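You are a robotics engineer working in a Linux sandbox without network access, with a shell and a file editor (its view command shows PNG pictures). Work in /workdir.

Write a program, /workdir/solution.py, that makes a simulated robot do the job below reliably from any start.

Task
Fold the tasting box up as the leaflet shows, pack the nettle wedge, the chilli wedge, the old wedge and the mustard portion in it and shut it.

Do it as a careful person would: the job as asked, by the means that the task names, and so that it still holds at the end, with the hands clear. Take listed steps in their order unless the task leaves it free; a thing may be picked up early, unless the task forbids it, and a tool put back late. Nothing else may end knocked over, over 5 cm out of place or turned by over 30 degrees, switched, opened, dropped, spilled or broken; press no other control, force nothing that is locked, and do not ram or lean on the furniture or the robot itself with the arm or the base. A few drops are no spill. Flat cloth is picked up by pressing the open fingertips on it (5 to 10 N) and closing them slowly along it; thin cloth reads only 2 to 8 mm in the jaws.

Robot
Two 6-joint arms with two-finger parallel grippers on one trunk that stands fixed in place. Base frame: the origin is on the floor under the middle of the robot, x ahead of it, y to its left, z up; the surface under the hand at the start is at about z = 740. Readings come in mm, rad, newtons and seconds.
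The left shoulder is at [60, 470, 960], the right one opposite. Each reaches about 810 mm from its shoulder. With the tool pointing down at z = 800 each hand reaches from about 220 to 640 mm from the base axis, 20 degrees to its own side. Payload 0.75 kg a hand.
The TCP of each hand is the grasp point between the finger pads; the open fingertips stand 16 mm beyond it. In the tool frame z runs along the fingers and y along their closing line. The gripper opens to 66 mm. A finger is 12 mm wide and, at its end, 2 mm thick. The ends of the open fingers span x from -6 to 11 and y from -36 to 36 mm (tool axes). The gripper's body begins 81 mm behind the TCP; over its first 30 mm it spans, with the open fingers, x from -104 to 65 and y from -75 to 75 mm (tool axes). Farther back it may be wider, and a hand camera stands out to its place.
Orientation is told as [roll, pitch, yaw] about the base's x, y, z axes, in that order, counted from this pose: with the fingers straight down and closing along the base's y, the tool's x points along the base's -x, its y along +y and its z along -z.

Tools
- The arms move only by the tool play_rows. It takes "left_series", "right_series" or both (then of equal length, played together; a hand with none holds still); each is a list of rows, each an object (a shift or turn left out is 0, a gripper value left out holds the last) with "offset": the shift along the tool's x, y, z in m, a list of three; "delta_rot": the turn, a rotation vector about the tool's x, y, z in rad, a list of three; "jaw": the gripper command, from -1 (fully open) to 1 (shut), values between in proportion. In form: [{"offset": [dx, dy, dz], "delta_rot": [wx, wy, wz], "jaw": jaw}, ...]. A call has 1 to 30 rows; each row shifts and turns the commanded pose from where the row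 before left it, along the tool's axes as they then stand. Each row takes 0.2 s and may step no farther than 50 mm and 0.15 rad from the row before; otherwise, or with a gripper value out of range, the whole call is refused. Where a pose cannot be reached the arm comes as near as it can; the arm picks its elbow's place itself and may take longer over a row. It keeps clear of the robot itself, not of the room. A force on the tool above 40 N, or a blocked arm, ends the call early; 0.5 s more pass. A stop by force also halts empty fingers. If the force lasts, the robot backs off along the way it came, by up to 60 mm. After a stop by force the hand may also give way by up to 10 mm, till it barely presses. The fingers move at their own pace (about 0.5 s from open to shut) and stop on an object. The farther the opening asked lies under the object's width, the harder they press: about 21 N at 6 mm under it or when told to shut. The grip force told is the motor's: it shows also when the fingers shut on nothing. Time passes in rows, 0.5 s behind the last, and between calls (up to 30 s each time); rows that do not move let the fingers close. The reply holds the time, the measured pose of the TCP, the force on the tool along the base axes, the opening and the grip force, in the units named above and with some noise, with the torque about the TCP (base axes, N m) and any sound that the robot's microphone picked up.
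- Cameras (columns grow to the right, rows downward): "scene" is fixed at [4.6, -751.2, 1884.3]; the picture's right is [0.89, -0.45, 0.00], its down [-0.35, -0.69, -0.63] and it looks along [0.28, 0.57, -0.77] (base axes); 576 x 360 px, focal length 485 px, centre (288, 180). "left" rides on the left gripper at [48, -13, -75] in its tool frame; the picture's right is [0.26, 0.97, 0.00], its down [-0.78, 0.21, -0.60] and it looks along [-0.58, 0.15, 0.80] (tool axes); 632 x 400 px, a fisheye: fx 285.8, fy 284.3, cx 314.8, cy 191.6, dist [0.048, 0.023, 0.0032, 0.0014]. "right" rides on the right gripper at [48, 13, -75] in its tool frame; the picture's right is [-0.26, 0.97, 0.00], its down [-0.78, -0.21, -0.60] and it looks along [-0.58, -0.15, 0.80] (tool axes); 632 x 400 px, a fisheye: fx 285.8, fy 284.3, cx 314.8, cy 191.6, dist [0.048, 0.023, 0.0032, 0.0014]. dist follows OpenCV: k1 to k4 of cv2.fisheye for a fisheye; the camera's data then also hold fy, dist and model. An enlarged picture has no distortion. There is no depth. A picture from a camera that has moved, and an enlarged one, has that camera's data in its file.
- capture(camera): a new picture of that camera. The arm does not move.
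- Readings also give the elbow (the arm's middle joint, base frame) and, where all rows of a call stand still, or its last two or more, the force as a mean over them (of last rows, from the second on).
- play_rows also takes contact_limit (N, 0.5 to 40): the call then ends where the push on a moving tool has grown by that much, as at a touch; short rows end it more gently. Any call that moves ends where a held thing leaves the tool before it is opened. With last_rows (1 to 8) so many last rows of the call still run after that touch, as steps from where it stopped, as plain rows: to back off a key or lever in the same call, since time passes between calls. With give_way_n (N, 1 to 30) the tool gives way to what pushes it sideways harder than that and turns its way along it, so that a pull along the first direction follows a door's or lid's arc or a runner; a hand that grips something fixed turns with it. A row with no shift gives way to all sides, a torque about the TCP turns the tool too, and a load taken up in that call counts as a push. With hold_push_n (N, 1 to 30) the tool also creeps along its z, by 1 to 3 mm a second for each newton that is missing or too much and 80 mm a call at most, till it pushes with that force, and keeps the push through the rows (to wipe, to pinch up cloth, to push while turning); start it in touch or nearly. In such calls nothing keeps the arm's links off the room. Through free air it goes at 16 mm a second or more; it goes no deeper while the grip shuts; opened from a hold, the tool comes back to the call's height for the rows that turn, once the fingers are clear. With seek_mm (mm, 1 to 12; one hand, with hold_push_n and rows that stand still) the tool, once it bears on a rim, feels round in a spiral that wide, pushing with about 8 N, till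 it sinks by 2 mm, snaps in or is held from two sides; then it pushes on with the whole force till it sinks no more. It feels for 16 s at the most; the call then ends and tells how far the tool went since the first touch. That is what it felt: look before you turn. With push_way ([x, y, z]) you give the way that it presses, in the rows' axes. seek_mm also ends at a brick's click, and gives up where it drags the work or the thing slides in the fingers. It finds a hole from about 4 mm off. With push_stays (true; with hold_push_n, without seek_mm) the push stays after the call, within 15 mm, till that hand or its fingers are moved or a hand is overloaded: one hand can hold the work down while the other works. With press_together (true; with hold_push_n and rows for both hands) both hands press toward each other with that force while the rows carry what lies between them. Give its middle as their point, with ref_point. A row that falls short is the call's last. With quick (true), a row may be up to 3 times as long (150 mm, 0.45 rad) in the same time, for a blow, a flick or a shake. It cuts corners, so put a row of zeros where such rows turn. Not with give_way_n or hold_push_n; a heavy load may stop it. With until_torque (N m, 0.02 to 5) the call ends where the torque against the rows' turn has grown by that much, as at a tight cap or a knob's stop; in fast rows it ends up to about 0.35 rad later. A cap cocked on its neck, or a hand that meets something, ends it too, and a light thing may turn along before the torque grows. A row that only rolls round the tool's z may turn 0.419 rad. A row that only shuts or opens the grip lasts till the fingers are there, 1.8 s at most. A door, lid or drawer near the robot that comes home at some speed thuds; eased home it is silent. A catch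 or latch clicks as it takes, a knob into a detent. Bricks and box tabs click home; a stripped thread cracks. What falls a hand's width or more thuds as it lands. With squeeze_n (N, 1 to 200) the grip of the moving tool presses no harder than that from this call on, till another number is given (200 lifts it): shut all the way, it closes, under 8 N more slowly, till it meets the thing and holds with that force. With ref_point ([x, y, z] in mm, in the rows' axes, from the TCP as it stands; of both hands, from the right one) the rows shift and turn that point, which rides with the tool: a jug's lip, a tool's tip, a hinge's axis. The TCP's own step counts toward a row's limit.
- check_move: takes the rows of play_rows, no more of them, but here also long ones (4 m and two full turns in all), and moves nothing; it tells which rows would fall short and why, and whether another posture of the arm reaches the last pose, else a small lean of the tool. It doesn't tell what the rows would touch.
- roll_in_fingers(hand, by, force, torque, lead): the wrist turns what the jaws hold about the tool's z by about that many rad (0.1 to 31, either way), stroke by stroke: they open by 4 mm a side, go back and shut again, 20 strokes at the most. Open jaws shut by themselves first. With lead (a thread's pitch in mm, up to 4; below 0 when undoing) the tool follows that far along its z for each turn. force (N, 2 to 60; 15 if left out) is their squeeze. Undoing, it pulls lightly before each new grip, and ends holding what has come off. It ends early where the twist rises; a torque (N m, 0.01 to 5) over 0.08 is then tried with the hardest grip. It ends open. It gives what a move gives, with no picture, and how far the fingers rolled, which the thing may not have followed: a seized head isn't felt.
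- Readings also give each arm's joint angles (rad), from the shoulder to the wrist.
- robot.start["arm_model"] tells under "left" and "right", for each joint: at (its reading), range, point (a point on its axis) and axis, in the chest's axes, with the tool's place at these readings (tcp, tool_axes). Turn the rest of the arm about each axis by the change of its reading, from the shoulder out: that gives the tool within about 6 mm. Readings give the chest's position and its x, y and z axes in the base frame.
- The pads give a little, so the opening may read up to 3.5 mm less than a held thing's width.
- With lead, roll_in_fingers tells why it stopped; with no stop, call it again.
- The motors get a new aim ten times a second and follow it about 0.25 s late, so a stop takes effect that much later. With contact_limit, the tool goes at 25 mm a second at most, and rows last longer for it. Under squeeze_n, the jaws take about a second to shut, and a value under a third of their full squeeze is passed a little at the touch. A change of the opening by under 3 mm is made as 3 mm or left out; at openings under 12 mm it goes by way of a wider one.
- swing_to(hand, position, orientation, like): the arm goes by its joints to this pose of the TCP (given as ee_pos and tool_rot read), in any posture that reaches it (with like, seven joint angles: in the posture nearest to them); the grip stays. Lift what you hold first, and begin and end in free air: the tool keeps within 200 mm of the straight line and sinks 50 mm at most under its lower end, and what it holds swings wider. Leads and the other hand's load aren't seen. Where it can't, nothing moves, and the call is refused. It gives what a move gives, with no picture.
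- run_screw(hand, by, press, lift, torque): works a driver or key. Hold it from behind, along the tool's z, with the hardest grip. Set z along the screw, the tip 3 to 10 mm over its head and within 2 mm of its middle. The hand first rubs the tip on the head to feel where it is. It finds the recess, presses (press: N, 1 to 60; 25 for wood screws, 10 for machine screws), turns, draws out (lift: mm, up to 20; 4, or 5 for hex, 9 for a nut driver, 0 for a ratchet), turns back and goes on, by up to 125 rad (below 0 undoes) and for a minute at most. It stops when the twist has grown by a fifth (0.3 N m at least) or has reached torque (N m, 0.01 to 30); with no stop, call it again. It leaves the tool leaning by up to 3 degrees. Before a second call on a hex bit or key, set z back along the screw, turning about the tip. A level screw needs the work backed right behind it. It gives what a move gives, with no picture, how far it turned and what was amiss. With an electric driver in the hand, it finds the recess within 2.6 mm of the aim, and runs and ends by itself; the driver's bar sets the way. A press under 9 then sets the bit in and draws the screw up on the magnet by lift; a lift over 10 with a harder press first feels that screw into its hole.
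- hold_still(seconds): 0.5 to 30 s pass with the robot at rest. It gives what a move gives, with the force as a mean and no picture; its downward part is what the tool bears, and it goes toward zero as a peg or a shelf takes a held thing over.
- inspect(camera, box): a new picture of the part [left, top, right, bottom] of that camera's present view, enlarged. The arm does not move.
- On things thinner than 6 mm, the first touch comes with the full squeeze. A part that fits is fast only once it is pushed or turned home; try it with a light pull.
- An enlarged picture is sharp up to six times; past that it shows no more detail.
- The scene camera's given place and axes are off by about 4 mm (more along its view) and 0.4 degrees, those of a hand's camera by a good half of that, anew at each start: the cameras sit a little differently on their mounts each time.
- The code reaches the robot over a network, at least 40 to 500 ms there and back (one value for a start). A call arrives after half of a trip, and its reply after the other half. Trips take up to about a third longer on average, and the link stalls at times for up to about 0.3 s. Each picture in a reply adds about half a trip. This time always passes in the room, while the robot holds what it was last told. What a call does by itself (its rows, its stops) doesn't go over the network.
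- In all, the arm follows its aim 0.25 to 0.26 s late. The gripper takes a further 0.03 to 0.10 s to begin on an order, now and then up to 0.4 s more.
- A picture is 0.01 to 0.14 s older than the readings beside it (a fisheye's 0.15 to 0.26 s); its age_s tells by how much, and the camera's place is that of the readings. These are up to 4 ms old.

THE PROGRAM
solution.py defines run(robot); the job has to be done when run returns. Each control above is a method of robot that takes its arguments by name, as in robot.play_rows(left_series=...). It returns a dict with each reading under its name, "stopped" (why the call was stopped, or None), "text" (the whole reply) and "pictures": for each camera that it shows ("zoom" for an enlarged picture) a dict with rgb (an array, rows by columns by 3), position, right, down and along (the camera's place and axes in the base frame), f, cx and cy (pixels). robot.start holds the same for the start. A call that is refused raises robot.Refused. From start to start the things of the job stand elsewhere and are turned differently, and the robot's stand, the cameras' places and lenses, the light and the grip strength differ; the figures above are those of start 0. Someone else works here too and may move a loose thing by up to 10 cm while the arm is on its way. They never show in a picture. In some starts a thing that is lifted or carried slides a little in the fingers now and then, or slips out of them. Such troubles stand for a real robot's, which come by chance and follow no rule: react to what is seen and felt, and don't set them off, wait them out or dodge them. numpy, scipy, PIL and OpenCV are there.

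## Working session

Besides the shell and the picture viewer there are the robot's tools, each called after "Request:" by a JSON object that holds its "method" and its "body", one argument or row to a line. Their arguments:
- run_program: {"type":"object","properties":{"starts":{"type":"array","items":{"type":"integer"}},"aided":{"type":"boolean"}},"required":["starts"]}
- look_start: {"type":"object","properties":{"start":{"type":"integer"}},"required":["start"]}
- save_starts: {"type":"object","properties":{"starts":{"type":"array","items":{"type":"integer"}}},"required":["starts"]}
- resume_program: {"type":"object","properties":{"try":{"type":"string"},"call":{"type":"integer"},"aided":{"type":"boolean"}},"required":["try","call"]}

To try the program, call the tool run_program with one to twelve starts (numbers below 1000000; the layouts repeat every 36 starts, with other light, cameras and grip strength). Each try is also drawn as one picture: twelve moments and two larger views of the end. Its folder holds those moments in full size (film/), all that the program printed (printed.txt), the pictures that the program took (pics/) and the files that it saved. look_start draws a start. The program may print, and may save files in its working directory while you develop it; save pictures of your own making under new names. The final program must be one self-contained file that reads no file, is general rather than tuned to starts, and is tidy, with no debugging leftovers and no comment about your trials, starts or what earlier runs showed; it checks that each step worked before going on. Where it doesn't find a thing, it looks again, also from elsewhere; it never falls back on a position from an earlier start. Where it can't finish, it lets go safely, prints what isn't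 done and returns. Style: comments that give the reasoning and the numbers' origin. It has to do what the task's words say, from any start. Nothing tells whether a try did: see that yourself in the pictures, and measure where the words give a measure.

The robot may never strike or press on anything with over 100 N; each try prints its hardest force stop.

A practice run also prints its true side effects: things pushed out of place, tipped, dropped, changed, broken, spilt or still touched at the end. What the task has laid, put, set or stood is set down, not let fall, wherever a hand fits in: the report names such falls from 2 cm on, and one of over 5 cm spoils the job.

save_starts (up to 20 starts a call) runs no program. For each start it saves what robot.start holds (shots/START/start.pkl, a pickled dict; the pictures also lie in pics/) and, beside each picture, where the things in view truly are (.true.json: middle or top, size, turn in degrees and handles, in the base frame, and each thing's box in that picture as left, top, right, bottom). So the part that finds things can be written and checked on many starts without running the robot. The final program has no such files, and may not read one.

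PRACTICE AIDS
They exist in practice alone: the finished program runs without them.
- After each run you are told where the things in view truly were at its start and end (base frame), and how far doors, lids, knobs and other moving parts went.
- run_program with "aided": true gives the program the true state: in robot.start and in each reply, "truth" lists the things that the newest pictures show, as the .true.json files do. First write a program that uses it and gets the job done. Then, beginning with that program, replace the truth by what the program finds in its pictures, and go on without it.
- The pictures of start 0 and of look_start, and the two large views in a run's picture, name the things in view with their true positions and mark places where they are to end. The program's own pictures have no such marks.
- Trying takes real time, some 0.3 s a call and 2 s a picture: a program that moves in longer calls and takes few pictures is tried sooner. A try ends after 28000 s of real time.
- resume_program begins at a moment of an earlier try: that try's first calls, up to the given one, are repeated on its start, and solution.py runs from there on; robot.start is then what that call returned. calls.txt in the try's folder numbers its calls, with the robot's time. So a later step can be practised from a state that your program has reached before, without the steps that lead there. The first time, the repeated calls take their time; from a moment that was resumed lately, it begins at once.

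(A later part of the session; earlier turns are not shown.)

Request:
{"method": "resume_program", "body": {
  "try": "099_start84",
  "call": 84,
  "aided": true
}}

```text
start 84: the program ran to its end; ended at 1303 s after 641 calls; force stops 0; side effects: none; picture: runs/101_start84/film.png
truly, at the start (base frame, mm): tasting box middle [476.0, 30.0, 741.0], turned -176.0 degrees; nettle wedge middle [631.0, 374.0, 752.0], turned 144.0 degrees; tasting box inside top [476.0, 28.0, 743.0], turned -176.0 degrees; chilli wedge middle [477.0, 384.0, 752.0], turned 13.0 degrees; old wedge middle [637.0, -422.0, 752.0], turned 125.0 degrees; mustard portion middle [459.0, -405.0, 752.0], turned -174.0 degrees; tasting box right front ear middle [349.0, 143.0, 741.0], turned to -0.0 degrees (shut 90.0, open 0.0); tasting box right side middle [358.0, 21.0, 741.0], turned to 0.0 degrees (shut 90.0, open 0.0); tasting box right back ear middle [367.0, -101.0, 741.0], turned to 0.0 degrees (shut 90.0, open 0.0); tasting box front wall middle [466.0, 153.0, 741.0], turned to -0.0 degrees (shut 90.0, open 0.0); tasting box wall top middle [464.0, 182.0, 741.0], turned to -0.0 degrees (shut 90.0, open 0.0); tasting box inner wall middle [462.0, 212.0, 741.0], turned to -0.0 degrees (shut 90.0, open 0.0); tasting box right lid wing middle [386.0, -222.0, 741.0], turned to 0.0 degrees (shut 90.0, open 0.0); tasting box back wall middle [485.0, -93.0, 741.0], turned to -0.0 degrees (shut 90.0, open 0.0); tasting box lid middle [494.0, -211.0, 741.0], turned to 0.0 degrees (shut 90.0, open 0.0); tasting box left front ear middle [584.0, 161.0, 741.0], turned to -0.0 degrees (shut 90.0, open 0.0)
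truly, at the end (base frame, mm): tasting box middle [457.0, 64.0, 742.0], turned -175.0 degrees; nettle wedge middle [631.0, 374.0, 752.0], turned 144.0 degrees; tasting box inside top [457.0, 62.0, 743.0], turned -175.0 degrees; chilli wedge middle [477.0, 384.0, 752.0], turned 13.0 degrees; old wedge middle [804.0, -480.0, 752.0], turned 110.0 degrees; mustard portion middle [458.0, -400.0, 752.0], turned 179.0 degrees; tasting box inner wall middle [442.0, 246.0, 742.0], turned to 0.0 degrees (shut 90.0, open 0.0); tasting box lid flap middle [485.0, -290.0, 742.0], turned to 0.0 degrees (shut 90.0, open 0.0); tasting box wall top middle [445.0, 217.0, 742.0], turned to 0.0 degrees (shut 90.0, open 0.0); tasting box right front ear middle [329.0, 177.0, 742.0], turned to 0.0 degrees (shut 90.0, open 0.0); tasting box front wall middle [447.0, 187.0, 742.0], turned to 0.0 degrees (shut 90.0, open 0.0); tasting box left lid wing middle [584.0, -171.0, 742.0], turned to 0.0 degrees (shut 90.0, open 0.0); ring weight middle [655.0, -832.0, 750.0], turned -90.0 degrees; ring weight middle [745.0, -832.0, 750.0], turned -90.0 degrees; tasting box left front ear middle [565.0, 196.0, 742.0], turned to 0.0 degrees (shut 90.0, open 0.0); tasting box lid middle [476.0, -177.0, 741.0], turned to 0.0 degrees (shut 90.0, open 0.0)
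truly, parts that move: tasting box right front ear turns from 90 (shut) to 0 (open) degrees: -0 at the start, -0 to -0 on the way, 0 at the end; tasting box right side turns from 90 (shut) to 0 (open) degrees: 0 at the start, 0 to 0 on the way, 0 at the end; tasting box right back ear turns from 90 (shut) to 0 (open) degrees: 0 at the start, 0 to 0 on the way, 0 at the end; tasting box front wall turns from 90 (shut) to 0 (open) degrees: -0 at the start, -0 to -0 on the way, 0 at the end; tasting box wall top turns from 90 (shut) to 0 (open) degrees: -0 at the start, -0 to -0 on the way, 0 at the end; tasting box inner wall turns from 90 (shut) to 0 (open) degrees: -0 at the start, -0 to -0 on the way, 0 at the end; tasting box right lid wing turns from 90 (shut) to 0 (open) degrees: 0 at the start, 0 to 0 on the way, 0 at the end; tasting box back wall turns from 90 (shut) to 0 (open) degrees: -0 at the start, -0 to -0 on the way, -0 at the end
  at [ 797.8 -466.5  110.5] 738.0
EXC Trouble('the old wedge cannot be got at') [('run', 2329), ('set_aside', 1878), ('shove', 1848)]
```

```bash
cd /workdir; d=$(ls -d runs/* | tail -1); echo $d; grep -v look $d/log.txt | cut -c1-170
```

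```text
runs/101_start84
   grip 33.8 g5.7 tip [ 628.3 -417.4  742.6] true [633.0, -424.0, 752.0] y126.0 t0
   carried 33.8 tip [ 589.  -409.4  781.3] true [593.0, -416.0, 791.0] y96.0 t0
   put tip [ 590.9 -406.9  838.2] true [592.0, -413.0, 752.0] y93.0 t0
   !! call 121 {'r.rail-leaflet': -14}
   !! call 127 {'r.rail-leaflet': -35, 'r-q2': 3}
=== START 660 [ 714.5 -385.5   77. ]
  at [ 715.  -385.5   78.5] 660.0
   !! call 135 {'r.rail-leaflet': -10, 'r.cam-leaflet': -9}
   !! call 141 {'r.cam-leaflet': -55}
   !! call 142 {'r.cam-leaflet': -31}
   shoved tip [ 714.1 -385.3  842.7] true [686.0, -378.0, 752.0] y64.0 t0
   !! call 143 {'r.cam-leaflet': -2, 'r.fbase-leaflet': -7, 'r.finger-leaflet': -19}
  at [ 686.1 -363.9   64. ] 635.0
   !! call 146 {'r.rail-leaflet': -9, 'r-reach': 8, 'r.cam-leaflet': -16}
   !! call 147 {'r.cam-leaflet': -46, 'r-reach': 10}
   !! call 148 {'r.cam-leaflet': -46}
   !! call 152 {'r.cam-leaflet': -59, 'r-q2': 4, 'r.finger-leaflet': -62}
   !! call 153 {'r.finger-leaflet': -43}
   shoved tip [ 682.8 -359.2  846. ] true [660.0, -350.0, 752.0] y59.0 t0
   !! call 154 {'r.finger-leaflet': -29, 'r.fbase-leaflet': -14}
  at [ 660.5 -336.8   59. ] 615.0
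   !! call 157 {'r.mount-leaflet': -31, 'r.finger-leaflet': -37}
   !! call 158 {'r.finger-leaflet': -70}
   !! call 161 {'r.finger-leaflet': -82}
   !! call 162 {'r.finger-leaflet': -49}
   shoved tip [ 664.1 -331.4  843.5] true [643.0, -381.0, 752.0] y61.0 t0
   !! call 163 {'r.finger-leaflet': -20}
  at [ 644.9 -367.9   61. ] 594.0
   !! call 166 {'r-reach': 6, 'r.finger-leaflet': -23}
   !! call 167 {'r.finger-leaflet': -55, 'r-reach': 9}
   !! call 168 {'r.finger-leaflet': -55}
   !! call 172 {'r.finger-leaflet': -68, 'r.rail-leaflet': -41}
   !! call 173 {'r.rail-leaflet': -23}
   shoved tip [ 646.7 -365.4  842.8] true [627.0, -413.0, 752.0] y63.0 t0
   !! call 174 {'r.finger-leaflet': -5}
  at [ 627.  -399.8   62.5] 571.0
   !! call 177 {'r.rail-leaflet': 4}
   !! call 178 {'r.rail-leaflet': -28}
   !! call 182 {'r.rail-leaflet': -41}
   !! call 183 {'r.rail-leaflet': -5}
   shoved tip [ 627.5 -396.5  841.3] true [611.0, -447.0, 752.0] y64.0 t0
  at [ 612.3 -433.2   64. ] 553.0
   grip 32.9 g5.9 tip [ 605.7 -440.2  743.1] true [608.0, -445.0, 752.0] y64.0 t0
   carried 32.7 tip [ 589.9 -408.3  781.3] true [594.0, -413.0, 790.0] y96.0 t0
   put tip [ 591.6 -407.4  838. ] true [593.0, -413.0, 752.0] y97.0 t0
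   !! call 220 {'r.rail-leaflet': -15}
   !! call 226 {'r.rail-leaflet': -39}
   !! call 232 {'r.rail-leaflet': -46}
   !! call 233 {'r.rail-leaflet': 0}
   !! call 234 {'r.finger-leaflet': -11}
=== START 685 [ 738.  -384.5   80. ]
   !! call 237 {'r.finger-leaflet': -13, 'r-reach': 9}
  at [ 738.5 -383.5   78.5] 684.0
   !! call 240 {'r.rail-leaflet': -27, 'r-reach': 10, 'r.cam-leaflet': -25}
   !! call 246 {'r-q2': 2, 'r.cam-leaflet': -69}
   !! call 247 {'r.cam-leaflet': -44}
   shoved tip [ 739.3 -385.3  841.3] true [704.0, -375.0, 752.0] y62.0 t0
   !! call 248 {'r.cam-leaflet': -14, 'r.fbase-leaflet': -25, 'r.finger-leaflet': -41, 'r.mount-leaflet': -8}
  at [ 704.6 -360.9   62.5] 654.0
   !! call 251 {'r.mount-leaflet': -22, 'r.finger-leaflet': -73}
   !! call 252 {'r.finger-leaflet': -105}
   !! call 253 {'r.finger-leaflet': -118, 'r.rail-leaflet': -43}
   !! call 254 {'r.finger-leaflet': -61}
   shoved tip [ 708.7 -354.9  841.4] true [688.0, -408.0, 752.0] y66.0 t0
   !! call 255 {'r.finger-leaflet': -52}
  at [ 688.8 -394.3   65.5] 633.0
   !! call 258 {'r-reach': 7}
   !! call 259 {'r-reach': 9}
   !! call 260 {'r-q2': 3, 'r.cam-leaflet': -37}
   !! call 261 {'r.cam-leaflet': -24}
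   shoved tip [ 683.8 -392.8  841.1] true [661.0, -379.0, 752.0] y58.0 t0
   !! call 262 {'r.cam-leaflet': 8, 'r.fbase-leaflet': 8, 'r.finger-leaflet': 3}
  at [ 662.4 -366.6   57.5] 611.0
   !! call 265 {'r.finger-leaflet': -40}
   !! call 266 {'r.finger-leaflet': -72}
   !! call 271 {'r.finger-leaflet': -85, 'r.rail-leaflet': -38}
   !! call 272 {'r.rail-leaflet': -22}
   shoved tip [ 665.1 -360.5  840.4] true [644.0, -411.0, 752.0] y62.0 t0
   !! call 273 {'r.finger-leaflet': -22}
  at [ 644.8 -397.6   62.5] 589.0
   !! call 276 {'r.rail-leaflet': -4}
   !! call 277 {'r.rail-leaflet': -36}
   !! call 282 {'r.rail-leaflet': -49}
   !! call 283 {'r.rail-leaflet': -18}
   shoved tip [ 647.  -393.3  841.5] true [631.0, -443.0, 752.0] y66.0 t0
  at [ 631.5 -429.    65.5] 573.0
   !! call 287 {'r-reach': 3, 'r.rail-leaflet': -3}
   !! call 288 {'r.rail-leaflet': -35, 'r-reach': 6}
   !! call 289 {'r.rail-leaflet': -35}
   !! call 293 {'r.rail-leaflet': -48, 'r-q2': 3}
   shoved tip [ 632.4 -424.4  839.7] true [615.0, -476.0, 752.0] y65.0 t0
   grip 32.7 g5.3 tip [ 609.5 -469.6  743.3] true [612.0, -475.0, 752.0] y65.0 t0
   carried 32.7 tip [ 588.6 -463.   780.6] true [592.0, -465.0, 789.0] y-90.0 t1
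   put tip [ 589.4 -460.9  839.2] true [592.0, -462.0, 752.0] y-91.0 t0
   !! call 340 {'r-q2': 2, 'r-reach': 10}
   !! call 352 {'r-q2': 3}
=== START 700 [ 757.5 -466.   288. ]
   !! call 357 {'r-reach': 5}
  at [ 759.  -465.   289.5] 699.0
   !! call 360 {'r.mount-leaflet': -27, 'r-reach': 6}
   !! call 361 {'r.mount-leaflet': -36}
   !! call 363 {'r.mount-leaflet': -48, 'r-q2': 2}
   shoved tip [ 761.6 -462.2  841.8] true [718.0, -490.0, 752.0] y-71.0 t0
  at [ 718.1 -496.8  289.5] 659.0
   shoved tip [ 715.5 -497.9  841.7] true [689.0, -516.0, 752.0] y-61.0 t0
  at [ 691.2 -521.   299. ] 633.0
   !! call 375 {'r-reach': 4}
   !! call 376 {'r-reach': 7}
   !! call 381 {'r-q2': 2}
   shoved tip [ 686.8 -526.4  840.9] true [664.0, -547.0, 752.0] y-54.0 t0
  at [ 665.8 -551.8  307. ] 611.0
   shoved tip [ 670.  -558.3  840.7] true [644.0, -517.0, 752.0] y-56.0 t0
  at [ 646.3 -522.3  304. ] 589.0
   shoved tip [ 649.8 -525.2  841.9] true [626.0, -485.0, 752.0] y-60.0 t0
  at [ 627.6 -490.5  300.5] 568.0
   grip 31.3 g3.1 tip [ 622.1 -482.6  743.2] true [625.0, -486.0, 752.0] y-60.0 t0
   !! call 415 {'r.mount-leaflet': 1}
   carried 31.1 tip [ 585.9 -405.7  782.1] true [590.0, -409.0, 791.0] y55.0 t0
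   !! call 417 {'r.mount-leaflet': -15}
   put tip [ 585.5 -405.5  839.3] true [590.0, -410.0, 752.0] y56.0 t0
   !! call 438 {'r.rail-leaflet': -17}
   !! call 444 {'r.rail-leaflet': -40, 'r-q2': 4}
   !! call 450 {'r.rail-leaflet': -49, 'r-q2': 2}
   !! call 451 {'r.rail-leaflet': 0}
   !! call 452 {'r.finger-leaflet': -19}
=== START 690 [ 741.  -378.5   78.5]
   !! call 455 {'r.finger-leaflet': -22, 'r-reach': 6}
  at [ 743.5 -378.5   78.5] 690.0
   !! call 458 {'r.rail-leaflet': -30, 'r-reach': 6, 'r.cam-leaflet': -33}
   !! call 459 {'r.cam-leaflet': -63}
   !! call 462 {'r.cam-leaflet': -76, 'r-q2': 3}
   !! call 463 {'r.cam-leaflet': -44}
   shoved tip [ 745.1 -380.4  841.8] true [703.0, -370.0, 752.0] y75.0 t0
   !! call 464 {'r.finger-leaflet': -56, 'r.cam-leaflet': -15, 'r.fbase-leaflet': -34, 'r.mount-leaflet': -16}
  at [ 701.6 -355.4   73.5] 652.0
   !! call 467 {'r.mount-leaflet': -17, 'r.rail-leaflet': -23, 'r.cam-leaflet': -27}
   !! call 468 {'r.cam-leaflet': -54}
   !! call 470 {'r.cam-leaflet': -70, 'r.finger-leaflet': -83}
   !! call 471 {'r.finger-leaflet': -60}
   shoved tip [ 699.  -354.8  841.9] true [673.0, -345.0, 752.0] y62.0 t0
   !! call 472 {'r.finger-leaflet': -46, 'r.mount-leaflet': 9}
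  at [ 674.8 -332.1   61. ] 630.0
   !! call 475 {'r.mount-leaflet': -12, 'r.finger-leaflet': -48}
   !! call 476 {'r.finger-leaflet': -81}
   !! call 481 {'r.finger-leaflet': -93}
   !! call 482 {'r.finger-leaflet': -61}
   shoved tip [ 679.2 -325.1  842.1] true [660.0, -377.0, 752.0] y66.0 t0
   !! call 483 {'r.finger-leaflet': -30}
  at [ 660.4 -362.9   65.5] 610.0
   !! call 486 {'r.cam-leaflet': 1}
   !! call 487 {'r.cam-leaflet': -29}
   !! call 491 {'r.cam-leaflet': -46, 'r.finger-leaflet': -42}
   !! call 492 {'r.cam-leaflet': -26}
   shoved tip [ 655.4 -359.7  841. ] true [633.0, -348.0, 752.0] y60.0 t0
   !! call 493 {'r.cam-leaflet': 9, 'r.finger-leaflet': -10}
  at [ 633.6 -335.7   59.5] 589.0
   !! call 496 {'r.rail-leaflet': 3, 'r.cam-leaflet': -9}
   !! call 497 {'r.cam-leaflet': -37}
   !! call 502 {'r.cam-leaflet': -54, 'r.finger-leaflet': -44}
   !! call 503 {'r.finger-leaflet': -24}
   shoved tip [ 629.  -329.9  841.2] true [610.0, -319.0, 752.0] y57.0 t0
   !! call 504 {'r.finger-leaflet': -6}
  at [ 609.1 -307.7   56. ] 573.0
   !! call 507 {'r.rail-leaflet': 8, 'r.cam-leaflet': 2}
   !! call 508 {'r.cam-leaflet': -31}
   !! call 509 {'r.cam-leaflet': -43}
   !! call 510 {'r.cam-leaflet': -11}
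   shoved tip [ 603.7 -301.1  838.4] true [587.0, -287.0, 752.0] y49.0 t0
   !! call 515 {'r.mount-leaflet': 8}
   !! call 520 {'r.mount-leaflet': -6}
   !! call 521 {'r.mount-leaflet': -19}
   grip 30.0 g5.1 tip [ 581.3 -284.8  745.9] true [587.0, -287.0, 752.0] y48.0 t0
   carried 30.0 tip [ 581.7 -431.1  781. ] true [587.0, -434.0, 788.0] y0.0 t1
   put tip [ 582.8 -429.1  840.7] true [587.0, -432.0, 752.0] y0.0 t0
   !! call 630 {'r.rail-leaflet': 6}
   !! call 636 {'r.rail-leaflet': -18}
   !! call 642 {'r.rail-leaflet': -36}
   !! call 648 {'r.rail-leaflet': -49}
   !! call 654 {'r.rail-leaflet': -62}
   !! call 655 {'r.rail-leaflet': 1}
   !! call 659 {'r.rail-leaflet': 0}
   !! call 660 {'r.rail-leaflet': -65}
   !! call 661 {'r.rail-leaflet': -22}
   !! call 662 {'r.rail-leaflet': -3, 'r-reach': 5}
   !! call 665 {'r.rail-leaflet': -4, 'r-reach': 10}
   !! call 666 {'r.rail-leaflet': -64}
   !! call 667 {'r.rail-leaflet': -25}
   !! call 668 {'r.rail-leaflet': -2}
   !! call 672 {'r.rail-leaflet': -64}
   !! call 673 {'r.rail-leaflet': -25}
   !! call 674 {'r.rail-leaflet': -2}
   !! call 678 {'r.rail-leaflet': -64}
   !! call 679 {'r.rail-leaflet': -25}
   !! call 680 {'r.rail-leaflet': -2}
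   !! call 683 {'r.rail-leaflet': -3}
   !! call 684 {'r.rail-leaflet': -65}
   !! call 685 {'r.rail-leaflet': -26}
   !! call 686 {'r.rail-leaflet': -3, 'r-reach': 10}
   !! call 689 {'r.rail-leaflet': -3}
   !! call 690 {'r.rail-leaflet': -65}
   !! call 691 {'r.rail-leaflet': -26}
   !! call 692 {'r.rail-leaflet': -3, 'r-reach': 9}
   !! call 695 {'r.rail-leaflet': -3}
   !! call 696 {'r.rail-leaflet': -65}
   !! call 697 {'r.rail-leaflet': -26}
   !! call 698 {'r.rail-leaflet': -3, 'r-reach': 10}
=== START 720 [ 770.5 -396.5   77. ]
   !! call 701 {'r-reach': 8}
  at [ 769.  -397.5   77. ] 713.0
   !! call 704 {'r.rail-leaflet': -31, 'r.finger-leaflet': -94}
   !! call 705 {'r.finger-leaflet': -127}
   !! call 710 {'r.finger-leaflet': -139, 'r-q2': 3, 'r.fbase-leaflet': -89, 'r.rail-leaflet': -76}
   !! call 711 {'r.rail-leaflet': -58}
   shoved tip [ 766.7 -391.7  834.7] true [785.0, -449.0, 752.0] y98.0 t0
   !! call 712 {'r.fbase-leaflet': -33, 'r.rail-leaflet': -14}
  at [ 780.4 -433.3   97.5] 721.0
   !! call 715 {'r.rail-leaflet': -28}
   !! call 716 {'r.rail-leaflet': -61}
   !! call 721 {'r.rail-leaflet': -76, 'r-q2': 3}
   shoved tip [ 774.6 -431.3  835.7] true [804.0, -480.0, 752.0] y110.0 t0
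   !! call 723 {'r-reach': 6}
  at [ 797.8 -466.5  110.5] 738.0
EXC Trouble('the old wedge cannot be got at') [('run', 2329), ('set_aside', 1878), ('shove', 1848)]
```

```bash
cd /workdir
python3 dev/final.py; cp solution.py dev/old/final_102.py; wc -l solution.py
```

```text
undefined set()
unused defs set() unused names set() set()
unused attrs set()
2102 lines; longest 121 []
2101 solution.py
```

Request:
{"method": "run_program", "body": {
  "starts": [84,85,91,92,93,94,95,96,97,98,99,100]
}}

```text
start 84: the program ran to its end; ended at 1792 s after 908 calls; force stops 0; side effects: chilli wedge was let fall 4 cm into its place; picture: runs/102_start84/film.png
truly, at the start (base frame, mm): tasting box middle [476.0, 30.0, 741.0], turned -176.0 degrees; nettle wedge middle [631.0, 374.0, 752.0], turned 144.0 degrees; tasting box inside top [476.0, 28.0, 743.0], turned -176.0 degrees; chilli wedge middle [477.0, 384.0, 752.0], turned 13.0 degrees; old wedge middle [637.0, -422.0, 752.0], turned 125.0 degrees; mustard portion middle [459.0, -405.0, 752.0], turned -174.0 degrees; tasting box right front ear middle [349.0, 143.0, 741.0], turned to -0.0 degrees (shut 90.0, open 0.0); tasting box right side middle [358.0, 21.0, 741.0], turned to 0.0 degrees (shut 90.0, open 0.0); tasting box right back ear middle [367.0, -101.0, 741.0], turned to 0.0 degrees (shut 90.0, open 0.0); tasting box front wall middle [466.0, 153.0, 741.0], turned to -0.0 degrees (shut 90.0, open 0.0); tasting box wall top middle [464.0, 182.0, 741.0], turned to -0.0 degrees (shut 90.0, open 0.0); tasting box inner wall middle [462.0, 212.0, 741.0], turned to -0.0 degrees (shut 90.0, open 0.0); tasting box right lid wing middle [386.0, -222.0, 741.0], turned to 0.0 degrees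 (shut 90.0, open 0.0); tasting box back wall middle [485.0, -93.0, 741.0], turned to -0.0 degrees (shut 90.0, open 0.0); tasting box lid middle [494.0, -211.0, 741.0], turned to 0.0 degrees (shut 90.0, open 0.0); tasting box left front ear middle [584.0, 161.0, 741.0], turned to -0.0 degrees (shut 90.0, open 0.0)
truly, at the end (base frame, mm): tasting box middle [356.0, 200.0, 741.0], turned -180.0 degrees; nettle wedge middle [393.0, 235.0, 755.0], turned 43.0 degrees; tasting box inside top [356.0, 198.0, 743.0], turned -180.0 degrees; chilli wedge middle [333.0, 207.0, 755.0], turned 121.0 degrees; old wedge middle [393.0, 165.0, 755.0], turned -46.0 degrees; mustard portion middle [358.0, 8.0, 755.0], turned -172.0 degrees; tasting box wall top middle [356.0, 293.0, 795.0], turned to 88.8 degrees (shut 90.0, open 0.0); tasting box inner wall middle [356.0, 289.0, 769.0], turned to 90.4 degrees (shut 90.0, open 0.0); tasting box right front ear middle [294.0, 293.0, 768.0], turned to 89.6 degrees (shut 90.0, open 0.0); tasting box left front ear middle [418.0, 293.0, 768.0], turned to 89.6 degrees (shut 90.0, open 0.0); tasting box right side middle [265.0, 199.0, 768.0], turned to 90.3 degrees (shut 90.0, open 0.0); tasting box left side middle [448.0, 200.0, 768.0], turned to 89.9 degrees (shut 90.0, open 0.0); tasting box lid flap middle [358.0, -155.0, 742.0], turned to 0.0 degrees (shut 90.0, open 0.0); tasting box right back ear middle [295.0, 107.0, 768.0], turned to 91.5 degrees (shut 90.0, open 0.0); tasting box left back ear middle [419.0, 109.0, 768.0], turned to 93.6 degrees (shut 90.0, open 0.0); tasting box back wall middle [357.0, 76.0, 741.0], turned to -0.0 degrees (shut 90.0, open 0.0)
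truly, parts that move: tasting box right front ear turns from 90 (shut) to 0 (open) degrees: -0 at the start, -45.7 to 151.6 on the way, 89.6 at the end; tasting box right side turns from 90 (shut) to 0 (open) degrees: 0 at the start, 0 to 151 on the way, 90.3 at the end; tasting box right back ear turns from 90 (shut) to 0 (open) degrees: 0 at the start, -45.7 to 156.1 on the way, 91.5 at the end; tasting box front wall turns from 90 (shut) to 0 (open) degrees: -0 at the start, -0 to 90.5 on the way, 89.5 at the end; tasting box wall top turns from 90 (shut) to 0 (open) degrees: -0 at the start, -0.1 to 97.9 on the way, 88.8 at the end; tasting box inner wall turns from 90 (shut) to 0 (open) degrees: -0 at the start, -0 to 108.7 on the way, 90.4 at the end; tasting box right lid wing turns from 90 (shut) to 0 (open) degrees: 0 at the start, 0 to 0 on the way, 0 at the end; tasting box back wall turns from 90 (shut) to 0 (open) degrees: -0 at the start, -0.5 to 0.1 on the way, -0 at the end
Not done: pack the portions, fold the wings and the flap in, shut the lid (the mustard portion would not go into the box).

start 85: the program ran to its end; ended at 1909 s after 953 calls; force stops 0; side effects: none; picture: runs/102_start85/film.png
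truly, at the start (base frame, mm): tasting box middle [413.0, 60.0, 741.0], turned -178.0 degrees; nettle wedge middle [641.0, 305.0, 752.0], turned 8.0 degrees; tasting box inside top [413.0, 58.0, 743.0], turned -178.0 degrees; chilli wedge middle [595.0, 454.0, 752.0], turned -127.0 degrees; old wedge middle [450.0, -440.0, 752.0], turned 29.0 degrees; mustard portion middle [578.0, -347.0, 752.0], turned -155.0 degrees; tasting box right side middle [295.0, 55.0, 741.0], turned to 0.0 degrees (shut 90.0, open 0.0); tasting box right front ear middle [290.0, 177.0, 741.0], turned to -0.0 degrees (shut 90.0, open 0.0); tasting box right back ear middle [300.0, -68.0, 741.0], turned to 0.0 degrees (shut 90.0, open 0.0); tasting box right lid wing middle [315.0, -189.0, 741.0], turned to 0.0 degrees (shut 90.0, open 0.0); tasting box front wall middle [408.0, 183.0, 741.0], turned to -0.0 degrees (shut 90.0, open 0.0); tasting box back wall middle [418.0, -64.0, 741.0], turned to -0.0 degrees (shut 90.0, open 0.0); tasting box lid middle [422.0, -181.0, 741.0], turned to 0.0 degrees (shut 90.0, open 0.0); tasting box wall top middle [407.0, 213.0, 741.0], turned to -0.0 degrees (shut 90.0, open 0.0); tasting box inner wall middle [405.0, 242.0, 741.0], turned to -0.0 degrees (shut 90.0, open 0.0); tasting box lid flap middle [427.0, -295.0, 741.0], turned to 0.0 degrees (shut 90.0, open 0.0)
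truly, at the end (base frame, mm): tasting box middle [394.0, 5.0, 741.0], turned -179.0 degrees; tasting box inside top [394.0, 3.0, 743.0], turned -179.0 degrees; mustard portion middle [362.0, -38.0, 755.0], turned -154.0 degrees; tasting box wall top middle [391.0, 98.0, 795.0], turned to 88.5 degrees (shut 90.0, open 0.0); tasting box front wall middle [391.0, 102.0, 768.0], turned to 89.5 degrees (shut 90.0, open 0.0); tasting box inner wall middle [392.0, 94.0, 769.0], turned to 90.7 degrees (shut 90.0, open 0.0); tasting box right back ear middle [334.0, -88.0, 768.0], turned to 93.1 degrees (shut 90.0, open 0.0); tasting box back wall middle [396.0, -93.0, 768.0], turned to 88.1 degrees (shut 90.0, open 0.0); tasting box lid flap middle [392.0, 90.0, 768.0], turned to 86.7 degrees (shut 90.0, open 0.0); tasting box left back ear middle [458.0, -86.0, 768.0], turned to 92.9 degrees (shut 90.0, open 0.0); tasting box lid middle [394.0, -2.0, 793.0], turned to 93.2 degrees (shut 90.0, open 0.0)
truly, parts that move: tasting box right side turns from 90 (shut) to 0 (open) degrees: 0 at the start, 0 to 151.2 on the way, 90.2 at the end; tasting box right front ear turns from 90 (shut) to 0 (open) degrees: -0 at the start, -46.2 to 149.2 on the way, 89.6 at the end; tasting box right back ear turns from 90 (shut) to 0 (open) degrees: 0 at the start, -46.2 to 158.1 on the way, 93.1 at the end; tasting box right lid wing turns from 90 (shut) to 0 (open) degrees: 0 at the start, 0 to 154.6 on the way, 92.1 at the end; tasting box front wall turns from 90 (shut) to 0 (open) degrees: -0 at the start, -0 to 90.5 on the way, 89.5 at the end; tasting box back wall turns from 90 (shut) to 0 (open) degrees: -0 at the start, -0.9 to 90.6 on the way, 88.1 at the end; tasting box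 lid turns from 90 (shut) to 0 (open) degrees: 0 at the start, 0 to 93.4 on the way, 93.2 at the end; tasting box wall top turns from 90 (shut) to 0 (open) degrees: -0 at the start, -0 to 97.8 on the way, 88.5 at the end
The box is folded, packed and shut.

start 91: the program ran to its end; ended at 1091 s after 553 calls; force stops 0; side effects: none; picture: runs/102_start91/film.png
truly, at the start (base frame, mm): tasting box middle [412.0, -79.0, 741.0], turned -177.0 degrees; nettle wedge middle [682.0, 226.0, 752.0], turned -159.0 degrees; tasting box inside top [412.0, -81.0, 743.0], turned -177.0 degrees; chilli wedge middle [482.0, 326.0, 752.0], turned -71.0 degrees; old wedge middle [643.0, -499.0, 752.0], turned 60.0 degrees; mustard portion middle [409.0, -524.0, 752.0], turned 114.0 degrees; tasting box right back ear middle [301.0, -208.0, 741.0], turned to 0.0 degrees (shut 90.0, open 0.0); tasting box back wall middle [419.0, -202.0, 741.0], turned to -0.0 degrees (shut 90.0, open 0.0); tasting box inner wall middle [401.0, 103.0, 741.0], turned to -0.0 degrees (shut 90.0, open 0.0); tasting box wall top middle [403.0, 74.0, 741.0], turned to -0.0 degrees (shut 90.0, open 0.0); tasting box right front ear middle [287.0, 36.0, 741.0], turned to -0.0 degrees (shut 90.0, open 0.0); tasting box front wall middle [405.0, 44.0, 741.0], turned to -0.0 degrees (shut 90.0, open 0.0); tasting box right side middle [294.0, -86.0, 741.0], turned to -0.0 degrees (shut 90.0, open 0.0); tasting box right lid wing middle [319.0, -330.0, 741.0], turned to 0.0 degrees (shut 90.0, open 0.0); tasting box lid middle [426.0, -320.0, 741.0], turned to 0.0 degrees (shut 90.0, open 0.0); tasting box left back ear middle [537.0, -194.0, 741.0], turned to 0.0 degrees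 (shut 90.0, open 0.0)
truly, at the end (base frame, mm): tasting box middle [351.0, 208.0, 742.0], turned 180.0 degrees; nettle wedge middle [751.0, 216.0, 752.0], turned -148.0 degrees; tasting box inside top [351.0, 206.0, 743.0], turned 180.0 degrees; chilli wedge middle [477.0, 370.0, 752.0], turned -2.0 degrees; old wedge middle [643.0, -499.0, 752.0], turned 60.0 degrees; mustard portion middle [409.0, -524.0, 752.0], turned 114.0 degrees; tasting box wall top middle [351.0, 302.0, 795.0], turned to 88.6 degrees (shut 90.0, open 0.0); tasting box front wall middle [351.0, 305.0, 768.0], turned to 89.5 degrees (shut 90.0, open 0.0); tasting box inner wall middle [351.0, 298.0, 769.0], turned to 90.7 degrees (shut 90.0, open 0.0); tasting box right front ear middle [289.0, 302.0, 768.0], turned to 89.6 degrees (shut 90.0, open 0.0); tasting box right side middle [259.0, 208.0, 768.0], turned to 90.4 degrees (shut 90.0, open 0.0); tasting box left side middle [442.0, 208.0, 768.0], turned to 90.0 degrees (shut 90.0, open 0.0); tasting box lid flap middle [351.0, -147.0, 742.0], turned to 0.0 degrees (shut 90.0, open 0.0); tasting box right back ear middle [289.0, 116.0, 768.0], turned to 92.8 degrees (shut 90.0, open 0.0); tasting box left back ear middle [413.0, 117.0, 768.0], turned to 93.6 degrees (shut 90.0, open 0.0); tasting box back wall middle [351.0, 85.0, 742.0], turned to -0.1 degrees (shut 90.0, open 0.0)
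truly, parts that move: tasting box right back ear turns from 90 (shut) to 0 (open) degrees: 0 at the start, -46.8 to 158.6 on the way, 92.8 at the end; tasting box back wall turns from 90 (shut) to 0 (open) degrees: -0 at the start, -0.1 to -0 on the way, -0.1 at the end; tasting box inner wall turns from 90 (shut) to 0 (open) degrees: -0 at the start, -2.1 to 109.3 on the way, 90.7 at the end; tasting box wall top turns from 90 (shut) to 0 (open) degrees: -0 at the start, -0.1 to 98.1 on the way, 88.6 at the end; tasting box right front ear turns from 90 (shut) to 0 (open) degrees: -0 at the start, -46.9 to 151.4 on the way, 89.6 at the end; tasting box front wall turns from 90 (shut) to 0 (open) degrees: -0 at the start, -0 to 90.5 on the way, 89.5 at the end; tasting box right side turns from 90 (shut) to 0 (open) degrees: -0 at the start, -0 to 151.3 on the way, 90.4 at the end; tasting box right lid wing turns from 90 (shut) to 0 (open) degrees: 0 at the start, 0 to 0 on the way, 0 at the end
Not done: pack the portions, fold the wings and the flap in, shut the lid (the nettle wedge cannot be got at).

start 92: the program ran to its end; ended at 2134 s after 1026 calls; force stops 0; side effects: none; picture: runs/102_start92/film.png
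truly, at the start (base frame, mm): tasting box middle [452.0, 59.0, 741.0], turned -175.0 degrees; nettle wedge middle [487.0, 438.0, 752.0], turned -114.0 degrees; tasting box inside top [452.0, 57.0, 743.0], turned -175.0 degrees; chilli wedge middle [728.0, 390.0, 752.0], turned 87.0 degrees; old wedge middle [590.0, -376.0, 752.0], turned 6.0 degrees; mustard portion middle [295.0, -316.0, 752.0], turned 75.0 degrees; tasting box right lid wing middle [366.0, -194.0, 741.0], turned to 0.0 degrees (shut 90.0, open 0.0); tasting box right back ear middle [345.0, -74.0, 741.0], turned to 0.0 degrees (shut 90.0, open 0.0); tasting box back wall middle [463.0, -64.0, 741.0], turned to -0.0 degrees (shut 90.0, open 0.0); tasting box lid middle [473.0, -181.0, 741.0], turned to 0.0 degrees (shut 90.0, open 0.0); tasting box left lid wing middle [581.0, -176.0, 741.0], turned to 0.0 degrees (shut 90.0, open 0.0); tasting box lid flap middle [483.0, -294.0, 741.0], turned to 0.0 degrees (shut 90.0, open 0.0); tasting box right side middle [334.0, 49.0, 741.0], turned to 0.0 degrees (shut 90.0, open 0.0); tasting box left back ear middle [580.0, -53.0, 741.0], turned to 0.0 degrees (shut 90.0, open 0.0); tasting box right front ear middle [324.0, 171.0, 741.0], turned to -0.0 degrees (shut 90.0, open 0.0); tasting box inner wall middle [436.0, 241.0, 741.0], turned to -0.0 degrees (shut 90.0, open 0.0)
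truly, at the end (base frame, mm): tasting box middle [394.0, 14.0, 741.0], turned -180.0 degrees; tasting box inside top [394.0, 12.0, 743.0], turned -180.0 degrees; old wedge middle [428.0, -19.0, 755.0], turned -44.0 degrees; tasting box wall top middle [393.0, 107.0, 795.0], turned to 89.1 degrees (shut 90.0, open 0.0); tasting box front wall middle [393.0, 110.0, 768.0], turned to 89.5 degrees (shut 90.0, open 0.0); tasting box inner wall middle [394.0, 103.0, 769.0], turned to 90.1 degrees (shut 90.0, open 0.0); tasting box lid flap middle [394.0, 99.0, 768.0], turned to 86.1 degrees (shut 90.0, open 0.0); tasting box right back ear middle [333.0, -80.0, 768.0], turned to 89.5 degrees (shut 90.0, open 0.0); tasting box back wall middle [395.0, -84.0, 768.0], turned to 87.7 degrees (shut 90.0, open 0.0); tasting box left back ear middle [457.0, -79.0, 768.0], turned to 89.5 degrees (shut 90.0, open 0.0); tasting box lid middle [394.0, 7.0, 792.0], turned to 93.7 degrees (shut 90.0, open 0.0); tasting box right side middle [303.0, 13.0, 768.0], turned to 89.6 degrees (shut 90.0, open 0.0); tasting box right lid wing middle [308.0, 9.0, 771.0], turned to 91.7 degrees (shut 90.0, open 0.0)
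truly, parts that move: tasting box right lid wing turns from 90 (shut) to 0 (open) degrees: 0 at the start, 0 to 156.3 on the way, 91.7 at the end; tasting box right back ear turns from 90 (shut) to 0 (open) degrees: 0 at the start, -48.1 to 155.4 on the way, 89.5 at the end; tasting box back wall turns from 90 (shut) to 0 (open) degrees: -0 at the start, -0.8 to 90.6 on the way, 87.7 at the end; tasting box lid turns from 90 (shut) to 0 (open) degrees: 0 at the start, -1 to 94.1 on the way, 93.7 at the end; tasting box left lid wing turns from 90 (shut) to 0 (open) degrees: 0 at the start, 0 to 157.5 on the way, 92.1 at the end; tasting box lid flap turns from 90 (shut) to 0 (open) degrees: 0 at the start, 0 to 121.4 on the way, 86.1 at the end; tasting box right side turns from 90 (shut) to 0 (open) degrees: 0 at the start, 0 to 151.7 on the way, 89.6 at the end; tasting box left back ear turns from 90 (shut) to 0 (open) degrees: 0 at the start, -42.8 to 162.5 on the way, 89.5 at the end
The box is folded, packed and shut.

start 93: the program ran to its end; ended at 1888 s after 981 calls; force stops 0; side effects: none; picture: runs/102_start93/film.png
truly, at the start (base frame, mm): tasting box middle [406.0, 74.0, 741.0], turned 153.0 degrees; nettle wedge middle [477.0, 371.0, 752.0], turned 145.0 degrees; tasting box inside top [405.0, 73.0, 743.0], turned 153.0 degrees; chilli wedge middle [322.0, 412.0, 752.0], turned -116.0 degrees; old wedge middle [558.0, -401.0, 752.0], turned 85.0 degrees; mustard portion middle [464.0, -351.0, 752.0], turned 117.0 degrees; tasting box lid middle [298.0, -141.0, 741.0], turned to 0.0 degrees (shut 90.0, open 0.0); tasting box back wall middle [351.0, -36.0, 741.0], turned to -0.0 degrees (shut 90.0, open 0.0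); tasting box left lid wing middle [393.0, -193.0, 741.0], turned to 0.0 degrees (shut 90.0, open 0.0); tasting box left back ear middle [457.0, -88.0, 741.0], turned to 0.0 degrees (shut 90.0, open 0.0); tasting box right lid wing middle [200.0, -96.0, 741.0], turned to 0.0 degrees (shut 90.0, open 0.0); tasting box right back ear middle [245.0, 18.0, 741.0], turned to 0.0 degrees (shut 90.0, open 0.0); tasting box right front ear middle [355.0, 237.0, 741.0], turned to -0.0 degrees (shut 90.0, open 0.0); tasting box lid flap middle [247.0, -243.0, 741.0], turned to 0.0 degrees (shut 90.0, open 0.0); tasting box right side middle [300.0, 127.0, 741.0], turned to 0.0 degrees (shut 90.0, open 0.0); tasting box front wall middle [461.0, 185.0, 741.0], turned to -0.0 degrees (shut 90.0, open 0.0)
truly, at the end (base frame, mm): tasting box middle [387.0, 5.0, 741.0], turned -179.0 degrees; tasting box inside top [387.0, 3.0, 743.0], turned -179.0 degrees; tasting box wall top middle [386.0, 99.0, 795.0], turned to 81.9 degrees (shut 90.0, open 0.0); tasting box front wall middle [386.0, 102.0, 768.0], turned to 89.5 degrees (shut 90.0, open 0.0); tasting box right back ear middle [326.0, -89.0, 768.0], turned to 90.1 degrees (shut 90.0, open 0.0); tasting box inner wall middle [386.0, 95.0, 769.0], turned to 97.2 degrees (shut 90.0, open 0.0); tasting box back wall middle [389.0, -92.0, 768.0], turned to 88.1 degrees (shut 90.0, open 0.0); tasting box lid flap middle [386.0, 90.0, 770.0], turned to 87.3 degrees (shut 90.0, open 0.0); tasting box left back ear middle [451.0, -85.0, 768.0], turned to 93.8 degrees (shut 90.0, open 0.0); tasting box lid middle [387.0, -2.0, 793.0], turned to 92.6 degrees (shut 90.0, open 0.0); tasting box right side middle [295.0, 4.0, 768.0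], turned to 89.5 degrees (shut 90.0, open 0.0); tasting box right lid wing middle [301.0, 0.0, 772.0], turned to 92.4 degrees (shut 90.0, open 0.0)
truly, parts that move: tasting box lid turns from 90 (shut) to 0 (open) degrees: 0 at the start, -0.1 to 93 on the way, 92.6 at the end; tasting box back wall turns from 90 (shut) to 0 (open) degrees: -0 at the start, -0.9 to 90.5 on the way, 88.1 at the end; tasting box left lid wing turns from 90 (shut) to 0 (open) degrees: 0 at the start, 0 to 157.4 on the way, 93.3 at the end; tasting box left back ear turns from 90 (shut) to 0 (open) degrees: 0 at the start, -64.7 to 161.9 on the way, 93.8 at the end; tasting box right lid wing turns from 90 (shut) to 0 (open) degrees: 0 at the start, 0 to 156.7 on the way, 92.4 at the end; tasting box right back ear turns from 90 (shut) to 0 (open) degrees: 0 at the start, -45.4 to 153.7 on the way, 90.1 at the end; tasting box right front ear turns from 90 (shut) to 0 (open) degrees: -0 at the start, -45.4 to 151.1 on the way, 89.6 at the end; tasting box lid flap turns from 90 (shut) to 0 (open) degrees: 0 at the start, 0 to 125.3 on the way, 87.3 at the end
The box is folded, packed and shut.

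start 94: the program ran to its end; ended at 2013 s after 1022 calls; force stops 0; side effects: none; picture: runs/102_start94/film.png
truly, at the start (base frame, mm): tasting box middle [475.0, -7.0, 741.0], turned -164.0 degrees; nettle wedge middle [528.0, 422.0, 752.0], turned -173.0 degrees; tasting box inside top [475.0, -8.0, 743.0], turned -164.0 degrees; chilli wedge middle [402.0, 361.0, 752.0], turned 80.0 degrees; old wedge middle [619.0, -556.0, 752.0], turned 26.0 degrees; mustard portion middle [504.0, -433.0, 752.0], turned 155.0 degrees; tasting box right back ear middle [395.0, -157.0, 741.0], turned to 0.0 degrees (shut 90.0, open 0.0); tasting box right front ear middle [328.0, 78.0, 741.0], turned to -0.0 degrees (shut 90.0, open 0.0); tasting box right lid wing middle [439.0, -272.0, 741.0], turned to 0.0 degrees (shut 90.0, open 0.0); tasting box wall top middle [433.0, 140.0, 741.0], turned to -0.0 degrees (shut 90.0, open 0.0); tasting box front wall middle [441.0, 112.0, 741.0], turned to -0.0 degrees (shut 90.0, open 0.0); tasting box inner wall middle [424.0, 169.0, 741.0], turned to -0.0 degrees (shut 90.0, open 0.0); tasting box right side middle [361.0, -39.0, 741.0], turned to 0.0 degrees (shut 90.0, open 0.0); tasting box back wall middle [509.0, -125.0, 741.0], turned to -0.0 degrees (shut 90.0, open 0.0); tasting box lid middle [542.0, -239.0, 741.0], turned to 0.0 degrees (shut 90.0, open 0.0); tasting box left front ear middle [554.0, 144.0, 741.0], turned to -0.0 degrees (shut 90.0, open 0.0)
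truly, at the end (base frame, mm): tasting box middle [388.0, 6.0, 741.0], turned -179.0 degrees; tasting box inside top [388.0, 4.0, 743.0], turned -179.0 degrees; mustard portion middle [347.0, -41.0, 755.0], turned 154.0 degrees; tasting box wall top middle [387.0, 100.0, 795.0], turned to 87.5 degrees (shut 90.0, open 0.0); tasting box front wall middle [387.0, 103.0, 768.0], turned to 89.5 degrees (shut 90.0, open 0.0); tasting box inner wall middle [387.0, 96.0, 769.0], turned to 91.7 degrees (shut 90.0, open 0.0); tasting box lid flap middle [387.0, 91.0, 774.0], turned to 88.0 degrees (shut 90.0, open 0.0); tasting box right back ear middle [328.0, -87.0, 768.0], turned to 91.6 degrees (shut 90.0, open 0.0); tasting box back wall middle [390.0, -91.0, 768.0], turned to 87.9 degrees (shut 90.0, open 0.0); tasting box left back ear middle [452.0, -85.0, 768.0], turned to 92.4 degrees (shut 90.0, open 0.0); tasting box lid middle [388.0, -1.0, 795.0], turned to 91.7 degrees (shut 90.0, open 0.0); tasting box right lid wing middle [302.0, 1.0, 774.0], turned to 92.2 degrees (shut 90.0, open 0.0); tasting box right side middle [297.0, 4.0, 768.0], turned to 89.5 degrees (shut 90.0, open 0.0)
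truly, parts that move: tasting box right back ear turns from 90 (shut) to 0 (open) degrees: 0 at the start, -46.8 to 157.5 on the way, 91.6 at the end; tasting box right front ear turns from 90 (shut) to 0 (open) degrees: -0 at the start, -46.9 to 154.2 on the way, 89.6 at the end; tasting box right lid wing turns from 90 (shut) to 0 (open) degrees: 0 at the start, -2 to 156.4 on the way, 92.2 at the end; tasting box wall top turns from 90 (shut) to 0 (open) degrees: -0 at the start, -0.2 to 98.1 on the way, 87.5 at the end; tasting box front wall turns from 90 (shut) to 0 (open) degrees: -0 at the start, -0 to 90.5 on the way, 89.5 at the end; tasting box inner wall turns from 90 (shut) to 0 (open) degrees: -0 at the start, -1.7 to 109.1 on the way, 91.7 at the end; tasting box right side turns from 90 (shut) to 0 (open) degrees: 0 at the start, -0.1 to 151.4 on the way, 89.5 at the end; tasting box back wall turns from 90 (shut) to 0 (open) degrees: -0 at the start, -0.3 to 90.6 on the way, 87.9 at the end
The box is folded, packed and shut.

start 95: the program ran to its end; ended at 2299 s after 1089 calls; force stops 0; side effects: none; picture: runs/102_start95/film.png
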